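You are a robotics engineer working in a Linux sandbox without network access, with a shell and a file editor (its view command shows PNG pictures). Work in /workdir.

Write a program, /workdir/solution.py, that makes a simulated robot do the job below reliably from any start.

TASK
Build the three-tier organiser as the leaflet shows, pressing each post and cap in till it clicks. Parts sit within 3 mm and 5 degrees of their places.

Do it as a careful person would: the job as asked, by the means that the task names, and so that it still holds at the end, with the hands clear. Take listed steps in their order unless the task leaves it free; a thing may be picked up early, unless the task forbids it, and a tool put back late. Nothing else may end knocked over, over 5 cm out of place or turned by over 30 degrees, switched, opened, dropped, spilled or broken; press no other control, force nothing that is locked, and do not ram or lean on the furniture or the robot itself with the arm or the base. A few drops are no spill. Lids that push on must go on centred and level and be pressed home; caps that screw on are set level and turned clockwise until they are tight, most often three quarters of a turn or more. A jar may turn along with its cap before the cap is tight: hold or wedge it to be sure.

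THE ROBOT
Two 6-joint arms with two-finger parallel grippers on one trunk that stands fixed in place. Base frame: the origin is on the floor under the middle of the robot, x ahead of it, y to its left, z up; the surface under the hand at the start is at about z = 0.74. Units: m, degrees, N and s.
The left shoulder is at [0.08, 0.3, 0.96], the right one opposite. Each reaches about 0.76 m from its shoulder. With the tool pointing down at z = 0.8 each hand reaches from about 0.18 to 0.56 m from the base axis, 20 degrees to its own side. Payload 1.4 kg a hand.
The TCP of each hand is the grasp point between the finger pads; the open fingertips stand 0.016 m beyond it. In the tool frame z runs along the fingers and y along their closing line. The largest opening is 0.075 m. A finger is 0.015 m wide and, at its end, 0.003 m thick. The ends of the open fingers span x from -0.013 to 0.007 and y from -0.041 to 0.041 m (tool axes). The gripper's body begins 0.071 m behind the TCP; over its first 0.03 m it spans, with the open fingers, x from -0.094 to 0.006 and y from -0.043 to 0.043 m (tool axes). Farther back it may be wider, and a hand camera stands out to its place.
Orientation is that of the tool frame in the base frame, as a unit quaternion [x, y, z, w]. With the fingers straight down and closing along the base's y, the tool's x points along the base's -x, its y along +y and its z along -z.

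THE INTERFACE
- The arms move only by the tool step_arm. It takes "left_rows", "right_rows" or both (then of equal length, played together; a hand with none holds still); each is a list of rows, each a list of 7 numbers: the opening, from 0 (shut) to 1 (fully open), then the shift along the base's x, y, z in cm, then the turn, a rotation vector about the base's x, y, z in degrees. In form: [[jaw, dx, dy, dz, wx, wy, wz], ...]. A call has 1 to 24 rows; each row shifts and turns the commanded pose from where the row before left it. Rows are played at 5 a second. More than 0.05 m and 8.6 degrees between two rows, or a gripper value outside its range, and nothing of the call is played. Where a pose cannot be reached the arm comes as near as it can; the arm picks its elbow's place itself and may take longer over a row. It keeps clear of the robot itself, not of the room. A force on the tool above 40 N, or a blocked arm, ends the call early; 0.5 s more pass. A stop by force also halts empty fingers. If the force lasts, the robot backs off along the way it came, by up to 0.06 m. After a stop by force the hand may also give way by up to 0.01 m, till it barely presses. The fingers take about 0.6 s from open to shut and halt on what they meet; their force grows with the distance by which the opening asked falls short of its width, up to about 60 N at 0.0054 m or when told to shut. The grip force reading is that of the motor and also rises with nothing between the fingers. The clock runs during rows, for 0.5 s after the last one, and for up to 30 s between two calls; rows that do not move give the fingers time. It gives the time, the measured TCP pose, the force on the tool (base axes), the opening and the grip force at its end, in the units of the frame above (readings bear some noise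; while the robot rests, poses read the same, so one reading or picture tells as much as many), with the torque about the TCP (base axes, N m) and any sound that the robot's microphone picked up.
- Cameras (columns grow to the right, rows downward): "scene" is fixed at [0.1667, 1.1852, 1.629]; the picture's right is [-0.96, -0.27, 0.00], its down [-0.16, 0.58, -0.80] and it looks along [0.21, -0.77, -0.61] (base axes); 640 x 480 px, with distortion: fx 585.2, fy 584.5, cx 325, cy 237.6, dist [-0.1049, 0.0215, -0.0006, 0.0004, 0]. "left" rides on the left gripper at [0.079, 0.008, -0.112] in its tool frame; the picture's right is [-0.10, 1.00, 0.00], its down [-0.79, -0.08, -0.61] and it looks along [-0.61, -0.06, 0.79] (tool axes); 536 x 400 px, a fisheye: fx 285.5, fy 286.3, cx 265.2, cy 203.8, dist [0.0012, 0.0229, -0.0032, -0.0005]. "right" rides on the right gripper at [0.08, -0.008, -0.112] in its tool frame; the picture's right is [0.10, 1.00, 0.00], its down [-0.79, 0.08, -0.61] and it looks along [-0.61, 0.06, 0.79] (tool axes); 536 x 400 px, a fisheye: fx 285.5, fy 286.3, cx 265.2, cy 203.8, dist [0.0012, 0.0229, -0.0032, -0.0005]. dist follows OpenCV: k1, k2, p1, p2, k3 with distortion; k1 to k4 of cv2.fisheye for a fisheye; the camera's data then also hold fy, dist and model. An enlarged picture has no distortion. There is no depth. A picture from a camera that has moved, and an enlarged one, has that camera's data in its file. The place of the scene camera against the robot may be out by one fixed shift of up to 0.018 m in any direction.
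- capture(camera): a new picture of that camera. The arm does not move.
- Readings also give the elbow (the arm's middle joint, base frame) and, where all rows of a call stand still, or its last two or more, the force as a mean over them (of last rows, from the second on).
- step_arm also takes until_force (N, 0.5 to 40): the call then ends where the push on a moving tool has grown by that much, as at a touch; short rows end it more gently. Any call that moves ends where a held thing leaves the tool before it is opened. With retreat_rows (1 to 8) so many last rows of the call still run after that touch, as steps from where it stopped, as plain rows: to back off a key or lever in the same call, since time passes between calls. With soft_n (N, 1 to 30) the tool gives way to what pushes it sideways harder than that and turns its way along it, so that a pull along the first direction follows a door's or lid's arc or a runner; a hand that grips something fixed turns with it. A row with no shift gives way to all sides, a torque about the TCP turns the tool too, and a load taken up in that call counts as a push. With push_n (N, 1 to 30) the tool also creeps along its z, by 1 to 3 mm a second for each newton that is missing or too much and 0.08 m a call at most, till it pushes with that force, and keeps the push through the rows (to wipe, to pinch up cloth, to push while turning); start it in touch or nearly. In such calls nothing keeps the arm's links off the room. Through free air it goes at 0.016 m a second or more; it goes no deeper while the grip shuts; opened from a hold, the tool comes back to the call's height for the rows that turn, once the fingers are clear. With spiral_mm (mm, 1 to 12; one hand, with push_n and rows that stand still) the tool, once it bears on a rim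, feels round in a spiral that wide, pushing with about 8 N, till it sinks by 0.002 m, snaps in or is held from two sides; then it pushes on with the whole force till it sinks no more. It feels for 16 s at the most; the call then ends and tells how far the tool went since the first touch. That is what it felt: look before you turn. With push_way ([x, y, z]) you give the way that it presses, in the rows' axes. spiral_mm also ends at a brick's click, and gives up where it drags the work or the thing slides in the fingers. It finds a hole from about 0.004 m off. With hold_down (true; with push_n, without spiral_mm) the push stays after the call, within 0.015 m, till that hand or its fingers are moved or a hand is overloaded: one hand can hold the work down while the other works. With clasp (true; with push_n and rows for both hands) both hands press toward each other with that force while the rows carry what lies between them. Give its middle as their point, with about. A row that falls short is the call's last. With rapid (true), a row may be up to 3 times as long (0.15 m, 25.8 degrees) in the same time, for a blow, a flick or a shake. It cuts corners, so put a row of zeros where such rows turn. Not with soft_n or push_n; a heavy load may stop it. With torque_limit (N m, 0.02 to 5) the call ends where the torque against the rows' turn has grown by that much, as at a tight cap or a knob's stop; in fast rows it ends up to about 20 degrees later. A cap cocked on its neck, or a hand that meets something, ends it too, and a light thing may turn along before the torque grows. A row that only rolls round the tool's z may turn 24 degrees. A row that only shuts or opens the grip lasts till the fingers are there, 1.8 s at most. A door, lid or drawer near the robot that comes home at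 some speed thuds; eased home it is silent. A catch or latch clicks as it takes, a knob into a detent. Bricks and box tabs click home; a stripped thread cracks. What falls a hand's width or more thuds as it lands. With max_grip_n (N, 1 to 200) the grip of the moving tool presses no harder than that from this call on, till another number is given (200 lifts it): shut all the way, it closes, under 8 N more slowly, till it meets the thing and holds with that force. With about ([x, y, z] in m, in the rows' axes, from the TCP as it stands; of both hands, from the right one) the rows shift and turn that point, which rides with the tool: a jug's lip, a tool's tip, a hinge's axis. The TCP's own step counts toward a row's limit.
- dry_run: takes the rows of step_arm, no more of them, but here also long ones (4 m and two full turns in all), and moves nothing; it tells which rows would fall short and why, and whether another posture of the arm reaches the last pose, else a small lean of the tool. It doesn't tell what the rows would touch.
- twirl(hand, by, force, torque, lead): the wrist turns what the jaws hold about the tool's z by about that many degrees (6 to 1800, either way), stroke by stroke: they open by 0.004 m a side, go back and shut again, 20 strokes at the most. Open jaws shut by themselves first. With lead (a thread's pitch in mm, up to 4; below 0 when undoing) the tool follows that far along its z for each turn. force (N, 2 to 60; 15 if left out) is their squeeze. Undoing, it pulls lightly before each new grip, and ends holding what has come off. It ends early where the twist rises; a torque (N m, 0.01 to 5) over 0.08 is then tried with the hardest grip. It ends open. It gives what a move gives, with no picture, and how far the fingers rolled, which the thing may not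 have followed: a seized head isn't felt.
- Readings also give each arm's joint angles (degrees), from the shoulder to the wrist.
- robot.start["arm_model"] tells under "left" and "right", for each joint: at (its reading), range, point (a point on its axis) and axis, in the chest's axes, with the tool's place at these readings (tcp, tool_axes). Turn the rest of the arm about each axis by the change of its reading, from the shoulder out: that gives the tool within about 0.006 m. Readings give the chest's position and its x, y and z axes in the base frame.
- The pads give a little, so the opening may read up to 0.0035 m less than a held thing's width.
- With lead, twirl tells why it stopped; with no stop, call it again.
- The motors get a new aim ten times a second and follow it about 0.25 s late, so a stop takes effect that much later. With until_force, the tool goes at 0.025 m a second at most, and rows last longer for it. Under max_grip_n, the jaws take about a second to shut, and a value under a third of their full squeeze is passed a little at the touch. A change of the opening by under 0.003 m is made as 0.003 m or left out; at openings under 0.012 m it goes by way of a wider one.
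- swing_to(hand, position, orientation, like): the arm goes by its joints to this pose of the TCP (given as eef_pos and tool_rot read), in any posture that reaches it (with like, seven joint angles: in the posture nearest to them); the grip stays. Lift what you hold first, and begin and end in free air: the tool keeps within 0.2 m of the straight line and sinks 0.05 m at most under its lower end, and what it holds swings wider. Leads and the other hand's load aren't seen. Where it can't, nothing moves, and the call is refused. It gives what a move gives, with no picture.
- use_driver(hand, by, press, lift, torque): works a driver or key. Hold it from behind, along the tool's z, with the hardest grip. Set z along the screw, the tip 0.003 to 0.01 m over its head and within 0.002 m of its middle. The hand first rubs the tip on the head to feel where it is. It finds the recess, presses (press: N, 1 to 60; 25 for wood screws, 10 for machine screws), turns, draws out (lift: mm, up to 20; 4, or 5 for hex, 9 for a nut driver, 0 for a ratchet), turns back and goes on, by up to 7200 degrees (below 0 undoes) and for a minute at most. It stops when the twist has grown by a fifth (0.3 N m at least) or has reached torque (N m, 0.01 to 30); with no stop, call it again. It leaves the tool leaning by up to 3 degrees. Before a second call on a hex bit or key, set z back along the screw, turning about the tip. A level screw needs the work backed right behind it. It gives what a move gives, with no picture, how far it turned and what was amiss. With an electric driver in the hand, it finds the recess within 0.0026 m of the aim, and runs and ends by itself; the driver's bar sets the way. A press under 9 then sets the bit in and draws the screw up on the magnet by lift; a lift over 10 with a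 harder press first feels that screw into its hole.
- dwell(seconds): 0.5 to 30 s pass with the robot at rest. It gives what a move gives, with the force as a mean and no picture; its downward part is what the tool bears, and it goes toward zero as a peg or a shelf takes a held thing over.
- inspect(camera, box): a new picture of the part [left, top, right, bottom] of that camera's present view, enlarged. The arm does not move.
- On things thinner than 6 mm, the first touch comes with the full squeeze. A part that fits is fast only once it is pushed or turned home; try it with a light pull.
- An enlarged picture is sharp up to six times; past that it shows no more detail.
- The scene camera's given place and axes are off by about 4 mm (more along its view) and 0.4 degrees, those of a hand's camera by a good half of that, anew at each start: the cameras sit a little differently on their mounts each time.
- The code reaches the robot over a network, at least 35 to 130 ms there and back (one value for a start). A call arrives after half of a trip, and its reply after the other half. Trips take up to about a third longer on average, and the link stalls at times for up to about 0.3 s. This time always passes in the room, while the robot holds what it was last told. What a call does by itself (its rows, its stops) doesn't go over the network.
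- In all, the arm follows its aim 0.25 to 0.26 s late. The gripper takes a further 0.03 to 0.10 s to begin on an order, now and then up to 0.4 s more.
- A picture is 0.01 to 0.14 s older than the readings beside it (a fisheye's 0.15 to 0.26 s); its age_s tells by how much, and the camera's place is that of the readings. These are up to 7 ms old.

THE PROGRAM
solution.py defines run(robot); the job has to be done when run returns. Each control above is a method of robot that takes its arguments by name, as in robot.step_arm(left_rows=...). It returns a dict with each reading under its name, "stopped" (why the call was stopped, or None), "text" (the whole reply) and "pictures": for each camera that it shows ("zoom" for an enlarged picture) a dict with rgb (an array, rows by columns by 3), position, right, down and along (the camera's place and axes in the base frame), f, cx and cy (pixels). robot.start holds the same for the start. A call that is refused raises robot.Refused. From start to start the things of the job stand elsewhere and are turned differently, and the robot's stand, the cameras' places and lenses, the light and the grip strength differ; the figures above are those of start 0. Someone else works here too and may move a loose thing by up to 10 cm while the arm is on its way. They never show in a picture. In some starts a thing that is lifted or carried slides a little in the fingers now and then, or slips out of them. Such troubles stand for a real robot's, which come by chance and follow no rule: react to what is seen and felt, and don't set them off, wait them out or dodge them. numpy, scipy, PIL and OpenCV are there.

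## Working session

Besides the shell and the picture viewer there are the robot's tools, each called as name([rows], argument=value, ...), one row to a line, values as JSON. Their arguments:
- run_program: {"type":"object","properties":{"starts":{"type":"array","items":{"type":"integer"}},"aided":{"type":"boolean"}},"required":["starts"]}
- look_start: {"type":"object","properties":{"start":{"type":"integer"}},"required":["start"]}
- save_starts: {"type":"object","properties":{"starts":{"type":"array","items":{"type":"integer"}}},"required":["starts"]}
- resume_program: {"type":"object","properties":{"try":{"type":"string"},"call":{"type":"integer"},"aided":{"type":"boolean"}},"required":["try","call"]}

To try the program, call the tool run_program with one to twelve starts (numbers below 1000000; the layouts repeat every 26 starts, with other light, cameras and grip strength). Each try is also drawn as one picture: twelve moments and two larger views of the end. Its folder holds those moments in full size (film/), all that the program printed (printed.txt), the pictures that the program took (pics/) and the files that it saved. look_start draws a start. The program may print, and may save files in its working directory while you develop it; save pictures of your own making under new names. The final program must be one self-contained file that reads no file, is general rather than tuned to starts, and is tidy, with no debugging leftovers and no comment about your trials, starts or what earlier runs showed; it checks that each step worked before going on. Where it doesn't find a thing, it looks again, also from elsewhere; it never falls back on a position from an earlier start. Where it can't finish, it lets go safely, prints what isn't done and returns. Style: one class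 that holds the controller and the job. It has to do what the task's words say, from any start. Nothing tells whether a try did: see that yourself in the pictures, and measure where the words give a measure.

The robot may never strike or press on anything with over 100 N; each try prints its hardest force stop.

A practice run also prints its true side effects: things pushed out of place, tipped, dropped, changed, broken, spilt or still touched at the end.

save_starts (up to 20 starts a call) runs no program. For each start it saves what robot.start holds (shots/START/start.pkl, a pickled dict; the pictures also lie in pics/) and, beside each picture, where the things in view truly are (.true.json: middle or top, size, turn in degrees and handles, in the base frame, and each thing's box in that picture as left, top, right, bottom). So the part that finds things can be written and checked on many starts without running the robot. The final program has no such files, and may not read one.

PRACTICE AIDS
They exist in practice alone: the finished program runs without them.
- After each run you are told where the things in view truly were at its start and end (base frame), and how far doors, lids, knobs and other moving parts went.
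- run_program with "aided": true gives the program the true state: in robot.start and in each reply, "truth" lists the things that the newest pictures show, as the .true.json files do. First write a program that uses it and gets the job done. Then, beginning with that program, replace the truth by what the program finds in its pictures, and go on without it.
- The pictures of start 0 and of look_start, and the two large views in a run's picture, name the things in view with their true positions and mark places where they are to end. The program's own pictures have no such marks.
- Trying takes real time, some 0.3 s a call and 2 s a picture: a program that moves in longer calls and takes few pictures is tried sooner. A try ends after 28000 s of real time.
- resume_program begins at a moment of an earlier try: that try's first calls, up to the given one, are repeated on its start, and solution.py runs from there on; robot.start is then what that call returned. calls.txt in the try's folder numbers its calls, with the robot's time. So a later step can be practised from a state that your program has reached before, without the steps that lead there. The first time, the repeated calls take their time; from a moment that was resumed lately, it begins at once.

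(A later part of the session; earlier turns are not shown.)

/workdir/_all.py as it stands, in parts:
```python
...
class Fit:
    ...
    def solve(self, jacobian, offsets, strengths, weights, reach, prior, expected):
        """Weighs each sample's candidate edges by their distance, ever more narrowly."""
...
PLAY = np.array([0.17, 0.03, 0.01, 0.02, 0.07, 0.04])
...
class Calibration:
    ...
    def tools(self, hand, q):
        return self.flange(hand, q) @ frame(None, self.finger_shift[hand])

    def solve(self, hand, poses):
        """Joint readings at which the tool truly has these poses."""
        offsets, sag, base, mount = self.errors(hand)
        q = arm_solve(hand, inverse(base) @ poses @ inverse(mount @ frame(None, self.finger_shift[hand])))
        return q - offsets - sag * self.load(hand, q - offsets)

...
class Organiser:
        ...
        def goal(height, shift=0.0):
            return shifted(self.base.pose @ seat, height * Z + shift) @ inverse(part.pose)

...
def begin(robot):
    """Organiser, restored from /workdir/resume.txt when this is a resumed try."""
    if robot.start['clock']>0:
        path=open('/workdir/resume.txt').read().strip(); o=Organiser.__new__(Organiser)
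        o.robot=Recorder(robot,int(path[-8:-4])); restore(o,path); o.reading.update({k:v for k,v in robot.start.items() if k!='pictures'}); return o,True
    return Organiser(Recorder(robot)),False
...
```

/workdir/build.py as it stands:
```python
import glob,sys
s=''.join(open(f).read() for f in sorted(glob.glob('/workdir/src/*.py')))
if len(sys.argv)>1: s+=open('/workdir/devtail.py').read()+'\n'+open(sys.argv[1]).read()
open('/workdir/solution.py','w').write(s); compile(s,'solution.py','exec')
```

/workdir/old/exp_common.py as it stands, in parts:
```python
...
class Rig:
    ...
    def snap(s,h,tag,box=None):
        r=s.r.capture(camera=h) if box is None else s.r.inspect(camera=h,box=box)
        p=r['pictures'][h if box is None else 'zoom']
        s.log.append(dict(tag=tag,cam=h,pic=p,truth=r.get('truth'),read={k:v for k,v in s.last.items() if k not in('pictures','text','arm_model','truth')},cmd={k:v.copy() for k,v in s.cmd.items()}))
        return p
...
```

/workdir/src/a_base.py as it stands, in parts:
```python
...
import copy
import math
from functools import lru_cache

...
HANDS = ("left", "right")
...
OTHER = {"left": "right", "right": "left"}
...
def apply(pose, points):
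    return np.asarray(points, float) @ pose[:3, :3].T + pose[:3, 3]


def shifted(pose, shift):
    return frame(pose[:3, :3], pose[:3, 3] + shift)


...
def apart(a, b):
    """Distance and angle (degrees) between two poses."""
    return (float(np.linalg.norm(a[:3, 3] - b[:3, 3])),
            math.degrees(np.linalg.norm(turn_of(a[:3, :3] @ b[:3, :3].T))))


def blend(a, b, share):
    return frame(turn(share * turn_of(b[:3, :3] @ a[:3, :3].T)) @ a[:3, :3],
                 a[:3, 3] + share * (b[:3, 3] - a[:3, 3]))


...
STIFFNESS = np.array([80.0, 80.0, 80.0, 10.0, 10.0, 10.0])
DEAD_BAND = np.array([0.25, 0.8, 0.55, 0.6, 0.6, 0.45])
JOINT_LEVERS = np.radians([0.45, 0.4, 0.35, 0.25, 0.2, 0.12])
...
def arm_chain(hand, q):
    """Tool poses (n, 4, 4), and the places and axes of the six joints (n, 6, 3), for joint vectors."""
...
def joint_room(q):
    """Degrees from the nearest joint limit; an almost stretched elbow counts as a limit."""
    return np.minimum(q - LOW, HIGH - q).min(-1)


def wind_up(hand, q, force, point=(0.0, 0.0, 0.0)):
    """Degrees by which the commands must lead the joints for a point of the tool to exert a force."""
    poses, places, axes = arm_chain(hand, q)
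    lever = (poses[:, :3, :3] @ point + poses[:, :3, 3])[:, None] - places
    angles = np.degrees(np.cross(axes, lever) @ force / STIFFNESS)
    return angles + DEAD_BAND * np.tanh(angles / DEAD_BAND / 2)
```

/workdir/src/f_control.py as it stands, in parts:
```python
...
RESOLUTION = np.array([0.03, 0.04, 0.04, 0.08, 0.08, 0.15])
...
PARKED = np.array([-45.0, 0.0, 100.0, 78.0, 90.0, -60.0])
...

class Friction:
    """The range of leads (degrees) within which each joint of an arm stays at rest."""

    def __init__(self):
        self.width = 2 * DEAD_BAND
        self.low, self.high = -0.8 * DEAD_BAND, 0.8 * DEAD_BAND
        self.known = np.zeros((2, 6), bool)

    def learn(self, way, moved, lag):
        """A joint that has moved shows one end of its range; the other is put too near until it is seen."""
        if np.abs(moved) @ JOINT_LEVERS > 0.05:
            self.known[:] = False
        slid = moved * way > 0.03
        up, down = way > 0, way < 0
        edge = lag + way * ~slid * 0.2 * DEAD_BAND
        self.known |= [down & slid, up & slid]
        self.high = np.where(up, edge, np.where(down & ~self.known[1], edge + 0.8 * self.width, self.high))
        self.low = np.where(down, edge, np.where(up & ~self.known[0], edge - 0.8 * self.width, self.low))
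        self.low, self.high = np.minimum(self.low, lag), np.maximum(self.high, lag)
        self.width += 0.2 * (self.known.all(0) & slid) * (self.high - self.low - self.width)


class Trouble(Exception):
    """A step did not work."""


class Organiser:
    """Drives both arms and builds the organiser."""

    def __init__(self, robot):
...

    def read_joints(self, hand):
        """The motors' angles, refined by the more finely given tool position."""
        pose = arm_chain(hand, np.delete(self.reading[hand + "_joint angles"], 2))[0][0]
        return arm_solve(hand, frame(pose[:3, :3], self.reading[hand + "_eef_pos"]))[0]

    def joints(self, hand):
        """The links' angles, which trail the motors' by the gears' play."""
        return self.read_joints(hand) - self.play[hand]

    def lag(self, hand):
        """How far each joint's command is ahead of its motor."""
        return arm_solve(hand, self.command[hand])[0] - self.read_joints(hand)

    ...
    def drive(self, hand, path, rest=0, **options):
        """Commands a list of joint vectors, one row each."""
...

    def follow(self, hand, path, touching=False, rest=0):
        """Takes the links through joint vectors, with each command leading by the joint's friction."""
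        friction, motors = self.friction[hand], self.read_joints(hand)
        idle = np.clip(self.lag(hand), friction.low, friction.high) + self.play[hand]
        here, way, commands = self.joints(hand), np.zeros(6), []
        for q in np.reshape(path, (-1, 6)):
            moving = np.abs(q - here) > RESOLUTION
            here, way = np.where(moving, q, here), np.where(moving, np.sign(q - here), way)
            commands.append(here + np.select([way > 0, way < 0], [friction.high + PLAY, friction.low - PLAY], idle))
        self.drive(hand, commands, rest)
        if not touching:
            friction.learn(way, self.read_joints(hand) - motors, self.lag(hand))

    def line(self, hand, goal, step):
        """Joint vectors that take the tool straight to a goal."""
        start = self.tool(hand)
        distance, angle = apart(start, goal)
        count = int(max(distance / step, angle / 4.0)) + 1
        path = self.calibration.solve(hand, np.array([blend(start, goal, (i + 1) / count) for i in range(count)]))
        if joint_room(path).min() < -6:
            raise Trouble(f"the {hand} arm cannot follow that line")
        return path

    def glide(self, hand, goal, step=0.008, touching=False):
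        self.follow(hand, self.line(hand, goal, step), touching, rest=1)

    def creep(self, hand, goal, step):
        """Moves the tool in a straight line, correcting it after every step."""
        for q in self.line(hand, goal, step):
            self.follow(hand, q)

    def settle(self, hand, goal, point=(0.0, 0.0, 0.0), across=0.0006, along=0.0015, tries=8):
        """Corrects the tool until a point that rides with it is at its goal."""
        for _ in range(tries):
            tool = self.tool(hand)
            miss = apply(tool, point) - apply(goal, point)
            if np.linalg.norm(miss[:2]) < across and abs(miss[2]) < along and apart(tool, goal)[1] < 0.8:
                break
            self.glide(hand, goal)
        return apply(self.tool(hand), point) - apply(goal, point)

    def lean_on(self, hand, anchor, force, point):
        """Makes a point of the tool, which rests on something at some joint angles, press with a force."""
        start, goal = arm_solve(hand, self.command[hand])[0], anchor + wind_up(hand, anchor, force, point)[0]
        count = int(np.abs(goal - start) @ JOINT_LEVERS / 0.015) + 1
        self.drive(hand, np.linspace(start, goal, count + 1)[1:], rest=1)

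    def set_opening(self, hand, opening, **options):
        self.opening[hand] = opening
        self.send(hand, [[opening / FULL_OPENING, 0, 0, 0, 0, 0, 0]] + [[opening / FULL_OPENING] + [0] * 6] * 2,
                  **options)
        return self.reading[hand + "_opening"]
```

View /workdir/pics/a.png

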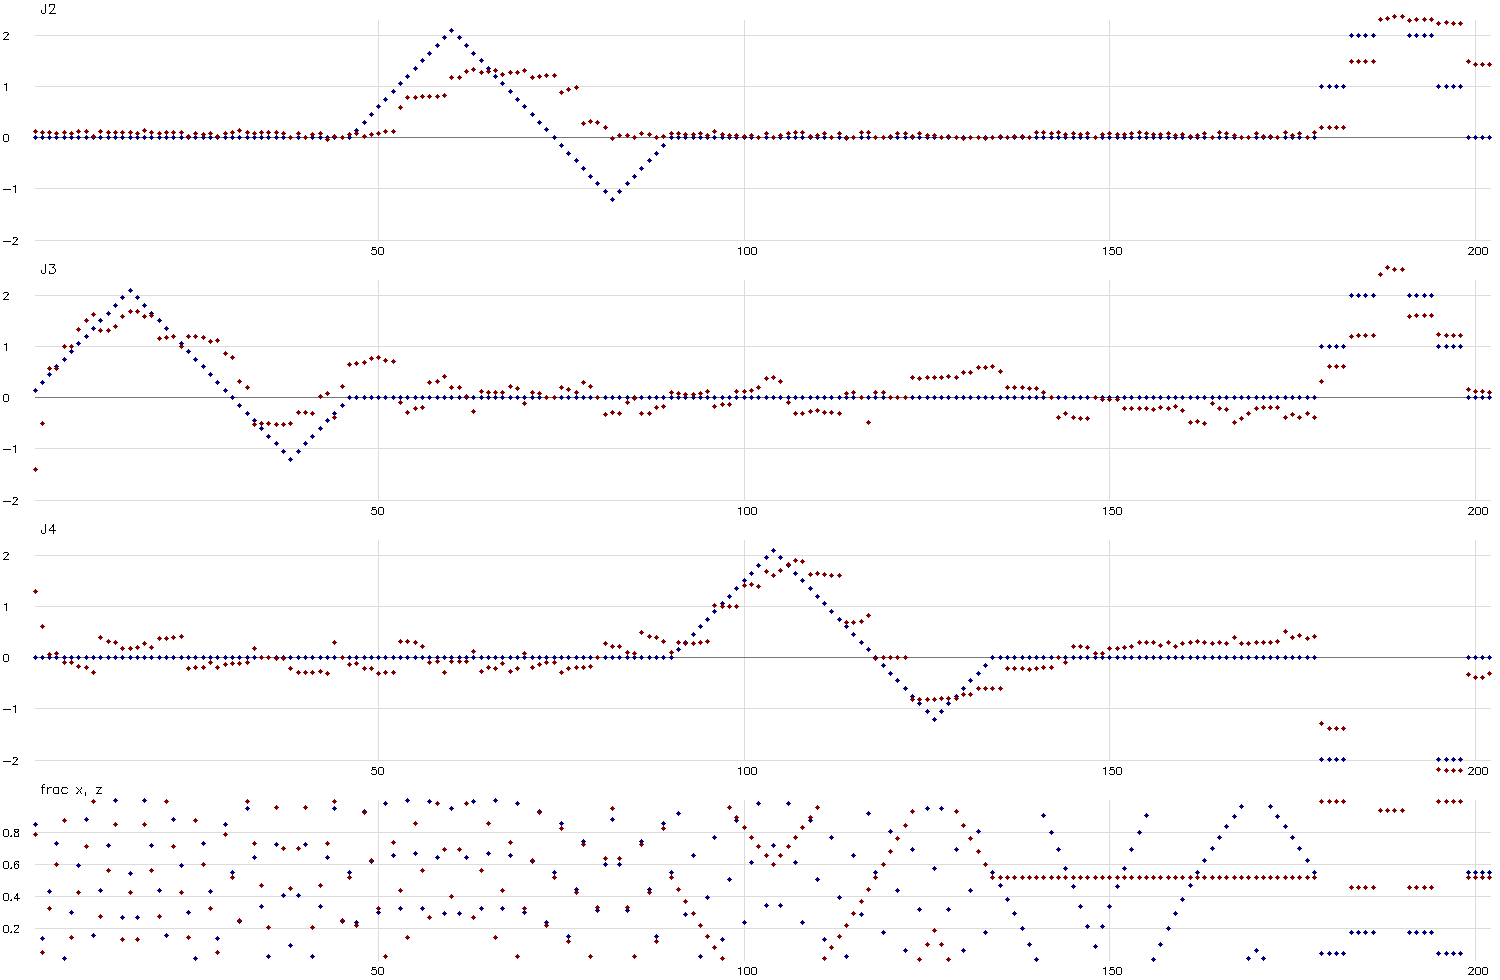

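```bash
cd /workdir
python3 - <<'EOF'
p='/workdir/src/f_control.py'; s=open(p).read()
a=s.index("class Friction:"); b=s.index("class Trouble")
s=s[:a]+'''class Friction:
    """The leads (degrees) at which an arm's joints begin to move: a middle that drifts with the posture,
    and half a band to either side. A small Kalman filter for each joint keeps track of both."""

    NOISE = np.array([0.09, 0.22, 0.28, 0.25, 0.16, 0.16])

    def __init__(self):
        self.state = np.column_stack([np.zeros(6), DEAD_BAND])
        self.covariance = np.array([np.diag([0.4 ** 2, (0.25 * band) ** 2]) for band in DEAD_BAND])

    def lead(self, way):
        return self.state[:, 0] + way * self.state[:, 1]

    def learn(self, way, moved, lag):
        travel = min(np.abs(moved) @ JOINT_LEVERS, 0.2)
        self.covariance += self.NOISE[:, None, None] ** 2 * np.diag([0.04 + 5 * travel, 0.005 + 0.3 * travel])
        way = np.where((way == 0) & (np.abs(moved) > 0.12), np.sign(moved), way)
        slid = moved * way > 0.05
        surprise = lag + way * ~slid * self.NOISE / 2 - self.lead(way)
        for j in np.nonzero(slid | (surprise * way > 0))[0]:
            slope = np.array([1.0, way[j]])
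            shared = self.covariance[j] @ slope
            gain = shared / (slope @ shared + self.NOISE[j] ** 2)
            self.state[j] += gain * surprise[j]
            self.covariance[j] -= np.outer(gain, shared)
        self.state[:, 1] = np.clip(self.state[:, 1], 0.4 * DEAD_BAND, 2 * DEAD_BAND)


'''+s[b:]
a=s.index("    def read_joints"); b=s.index("    def joints(")
s=s[:a]+'''    def read_joints(self, hand):
        """The motors' angles, refined by the more finely given tool position."""
        q = np.delete(self.reading[hand + "_joint angles"], 2)
        place, slope = arm_slope(hand, q)
        return q + slope[:3].T @ np.linalg.solve(slope[:3] @ slope[:3].T + 0.005 ** 2 * np.eye(3),
                                                 self.reading[hand + "_eef_pos"] - place)

'''+s[b:]
a=s.index("    def follow("); b=s.index("    def lean_on")
s=s[:a]+'''    def follow(self, hand, path, touching=False, rest=0):
        """Takes the links through joint vectors, with each command leading by the joint's friction."""
        friction, motors = self.friction[hand], self.read_joints(hand)
        here, way, commands = self.joints(hand), np.zeros(6), []
        for q in np.reshape(path, (-1, 6)):
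            moving = np.abs(q - here) > RESOLUTION
            here, way = np.where(moving, q, here), np.where(moving, np.sign(q - here), way)
            commands.append(here + friction.lead(way) + np.where(way == 0, self.play[hand], way * PLAY))
        self.drive(hand, commands, rest)
        if not touching:
            friction.learn(way, self.read_joints(hand) - motors, self.lag(hand))

    def line(self, hand, goal, step):
        """Joint vectors that take the tool straight to a goal."""
        start = self.tool(hand)
        distance, angle = apart(start, goal)
        count = int(max(distance / step, angle / 4.0)) + 1
        path = self.calibration.solve(hand, np.array([blend(start, goal, (i + 1) / count) for i in range(count)]))
        if joint_room(path).min() < -6:
            raise Trouble(f"the {hand} arm cannot follow that line")
        return path

    def glide(self, hand, goal, step=0.008, touching=False):
        self.follow(hand, self.line(hand, goal, step), touching, rest=1)

    def nudge(self, hand, goal, point, touching=False):
        """A small step that brings a point riding with the tool to its goal. Each joint that moves adds
        some error, so joints stay still where the others can do their work."""
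        q = self.joints(hand)
        _, slope = arm_slope(hand, q, point)
        weighted = slope / np.array([0.0006, 0.0006, 0.0016, 0.012, 0.012, 0.02])[:, None]
        wanted = weighted @ (self.line(hand, goal, 1.0)[-1] - q)
        scatter = (weighted ** 2).sum(0) * (0.6 * Friction.NOISE) ** 2
        options = []
        for moving in itertools.product((False, True), repeat=6):
            columns = weighted * moving
            step = np.linalg.solve(columns.T @ columns + 0.05 * np.eye(6), columns.T @ wanted)
            options.append((((columns @ step - wanted) ** 2).sum() + scatter @ moving + 1e3 * (not any(moving)), step))
        self.follow(hand, q + min(options, key=lambda option: option[0])[1], touching, rest=1)

    def creep(self, hand, goal, step, point=(0.0, 0.0, 0.0)):
        """Moves the tool up or down to a goal, correcting it after every step."""
        height = (apply(self.tool(hand), point) - apply(goal, point))[2]
        for left in np.linspace(height, 0, int(abs(height) / step) + 2)[1:]:
            self.nudge(hand, shifted(goal, left * Z), point)

    def settle(self, hand, goal, point=(0.0, 0.0, 0.0), across=0.001, along=0.002, tries=7):
        """Corrects the tool until a point that rides with it is at its goal; returns how far it is off."""
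        for attempt in range(tries + 1):
            tool = self.tool(hand)
            miss = apply(tool, point) - apply(goal, point)
            near = np.linalg.norm(miss[:2]) < across * (1 + 0.1 * attempt) and abs(miss[2]) < along
            if attempt == tries or near and apart(tool, goal)[1] < 1.5:
                return miss
            if np.linalg.norm(miss) > 0.01:
                self.glide(hand, goal)
            else:
                self.nudge(hand, goal, point)

'''+s[b:]
open(p,'w').write(s)
p='/workdir/src/a_base.py'; s=open(p).read()
s=s.replace("import math\n","import itertools\nimport math\n")
s=s.replace("DEAD_BAND = np.array([0.25, 0.8, 0.55, 0.6, 0.6, 0.45])","DEAD_BAND = np.array([0.25, 0.85, 0.38, 0.38, 0.36, 0.34])")
s=s.replace('''def wind_up(''','''def arm_slope(hand, q, point=(0.0, 0.0, 0.0)):
    """Where a point of the tool is, and how it shifts and turns for a degree of each joint (6, 6)."""
    poses, places, axes = arm_chain(hand, q)
    place = apply(poses[0], point)
    return place, np.radians(np.vstack([np.cross(axes[0], place - places[0]).T, axes[0].T]))


def wind_up(''')
open(p,'w').write(s)
EOF
cat > x/e.py <<'EOF'
def run(robot):
    o,_=begin(robot); rng=np.random.default_rng(1); P=np.array([-0.04,0,0.04])
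    for h in HANDS:
        o.set_opening(h,0.03); o.follow(OTHER[h],np.linspace(o.joints(OTHER[h]),PARKED,12)[1:])
        for q in ([52,40,78,62,136,-71],[30,30,93,69,48,51],[0,58,44,54,53,-76],[10,10,115,50,90,0]):
            q=np.array(q,float); o.follow(h,np.linspace(o.joints(h),q,14)[1:],rest=1); G=o.calibration.tools(h,q)[0]; out=[]
            for k in range(3):
                g=shifted(G,rng.normal(0,0.002,3)+[0,0,-0.012])
                n=o.robot.n; m=o.settle(h,g,P); a=(o.robot.n-n,np.linalg.norm(m[:2])*1000)
                o.nudge(h,shifted(g,-0.006*Z),P); m=apply(o.tool(h),P)-apply(g,P)+0.006*Z
                out.append(f'{a[0]} {a[1]:.1f} -> {np.linalg.norm(m[:2])*1000:.1f} z{m[2]*1000:.1f} a{apart(o.tool(h),g)[1]:.1f}')
                o.glide(h,shifted(G,0.01*Z))
            print(h,' | '.join(out))
        print(o.friction[h].state.T)
EOF
python3 build.py x/e.py
```

```text
(no output)
```

run_program(starts=[1])

```text
start 1: the program ran to its end; ended at 179 s after 117 calls; force stops 0; side effects: none; picture: runs/020_start1/film.png
truly, at the start (base frame, m): small cream tray middle [0.527, 0.002, 0.759], turned 177.0 degrees; small green tray middle [0.533, 0.299, 0.755], turned 68.0 degrees; small blue tray middle [0.551, -0.377, 0.755], turned -89.0 degrees; long post middle [0.282, 0.243, 0.8], turned -87.0 degrees; long post middle [0.284, 0.195, 0.8], turned -87.0 degrees; long post middle [0.286, 0.147, 0.8], turned -87.0 degrees; long post middle [0.288, 0.099, 0.8], turned -87.0 degrees; short post middle [0.606, -0.217, 0.75], turned 78.0 degrees; short post middle [0.406, -0.496, 0.75], turned 143.0 degrees; short post middle [0.271, -0.264, 0.75], turned 64.0 degrees; short post middle [0.353, -0.148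, 0.75], turned -144.0 degrees; post cap middle [0.391, 0.1, 0.753], turned -104.0 degrees; post cap middle [0.347, 0.319, 0.753], turned -162.0 degrees; post cap middle [0.392, -0.4, 0.753], turned 167.0 degrees; post cap middle [0.503, -0.22, 0.753], turned -2.0 degrees; post holder middle [0.33, -0.37, 0.75], turned -90.0 degrees
truly, at the end (base frame, m): small cream tray middle [0.527, 0.002, 0.759], turned 177.0 degrees; small green tray middle [0.533, 0.299, 0.755], turned 68.0 degrees; small blue tray middle [0.551, -0.377, 0.755], turned -89.0 degrees; long post middle [0.282, 0.243, 0.8], turned -87.0 degrees; long post middle [0.284, 0.195, 0.8], turned -87.0 degrees; long post middle [0.286, 0.147, 0.8], turned -87.0 degrees; long post middle [0.288, 0.099, 0.8], turned -87.0 degrees; short post middle [0.606, -0.217, 0.75], turned 78.0 degrees; short post middle [0.406, -0.496, 0.75], turned 143.0 degrees; short post middle [0.271, -0.264, 0.75], turned 64.0 degrees; short post middle [0.353, -0.148, 0.75], turned -144.0 degrees; post cap middle [0.391, 0.1, 0.753], turned -104.0 degrees; post cap middle [0.347, 0.319, 0.753], turned -162.0 degrees; post cap middle [0.392, -0.4, 0.753], turned 167.0 degrees; post cap middle [0.503, -0.22, 0.753], turned -2.0 degrees; post holder middle [0.33, -0.37, 0.75], turned -90.0 degrees
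left 1 0.8 -> 1.9 z2.1 a0.7 | 3 0.1 -> 0.7 z-0.4 a0.5 | 1 0.1 -> 0.2 z-1.4 a0.5
left 1 0.5 -> 1.3 z-1.2 a0.5 | 1 0.5 -> 0.3 z0.5 a0.5 | 2 0.5 -> 0.2 z1.7 a0.4
left 5 0.8 -> 0.3 z4.9 a0.5 | 1 0.5 -> 0.8 z-1.8 a0.7 | 1 0.6 -> 1.4 z1.0 a0.6
left 4 1.0 -> 0.8 z0.1 a1.1 | 2 0.7 -> 0.5 z-0.4 a1.2 | 1 0.1 -> 0.5 z-1.6 a0.8
[[-0.13 -0.18 -0.42  0.36 -0.14 -0.02]
 [ 0.18  0.81  0.33  0.31  0.19  0.39]]
right 2 0.5 -> 0.6 z2.6 a0.4 | 1 0.7 -> 0.5 z2.0 a0.7 | 2 0.3 -> 0.8 z3.1 a0.5
right 4 0.6 -> 1.7 z-1.1 a0.6 | 3 0.8 -> 0.9 z-0.1 a0.2 | 1 0.9 -> 1.1 z0.2 a1.0
right 3 0.4 -> 2.1 z3.8 a0.6 | 3 1.2 -> 0.1 z0.7 a0.4 | 4 0.5 -> 2.3 z5.3 a1.0
right 1 1.1 -> 1.3 z-2.0 a1.2 | 1 0.6 -> 1.3 z-0.8 a1.2 | 3 1.0 -> 1.0 z-1.1 a1.1
[[-0.09  0.16 -0.21 -0.05  0.14  0.05]
 [ 0.16  0.74  0.29  0.49  0.36  0.31]]
```

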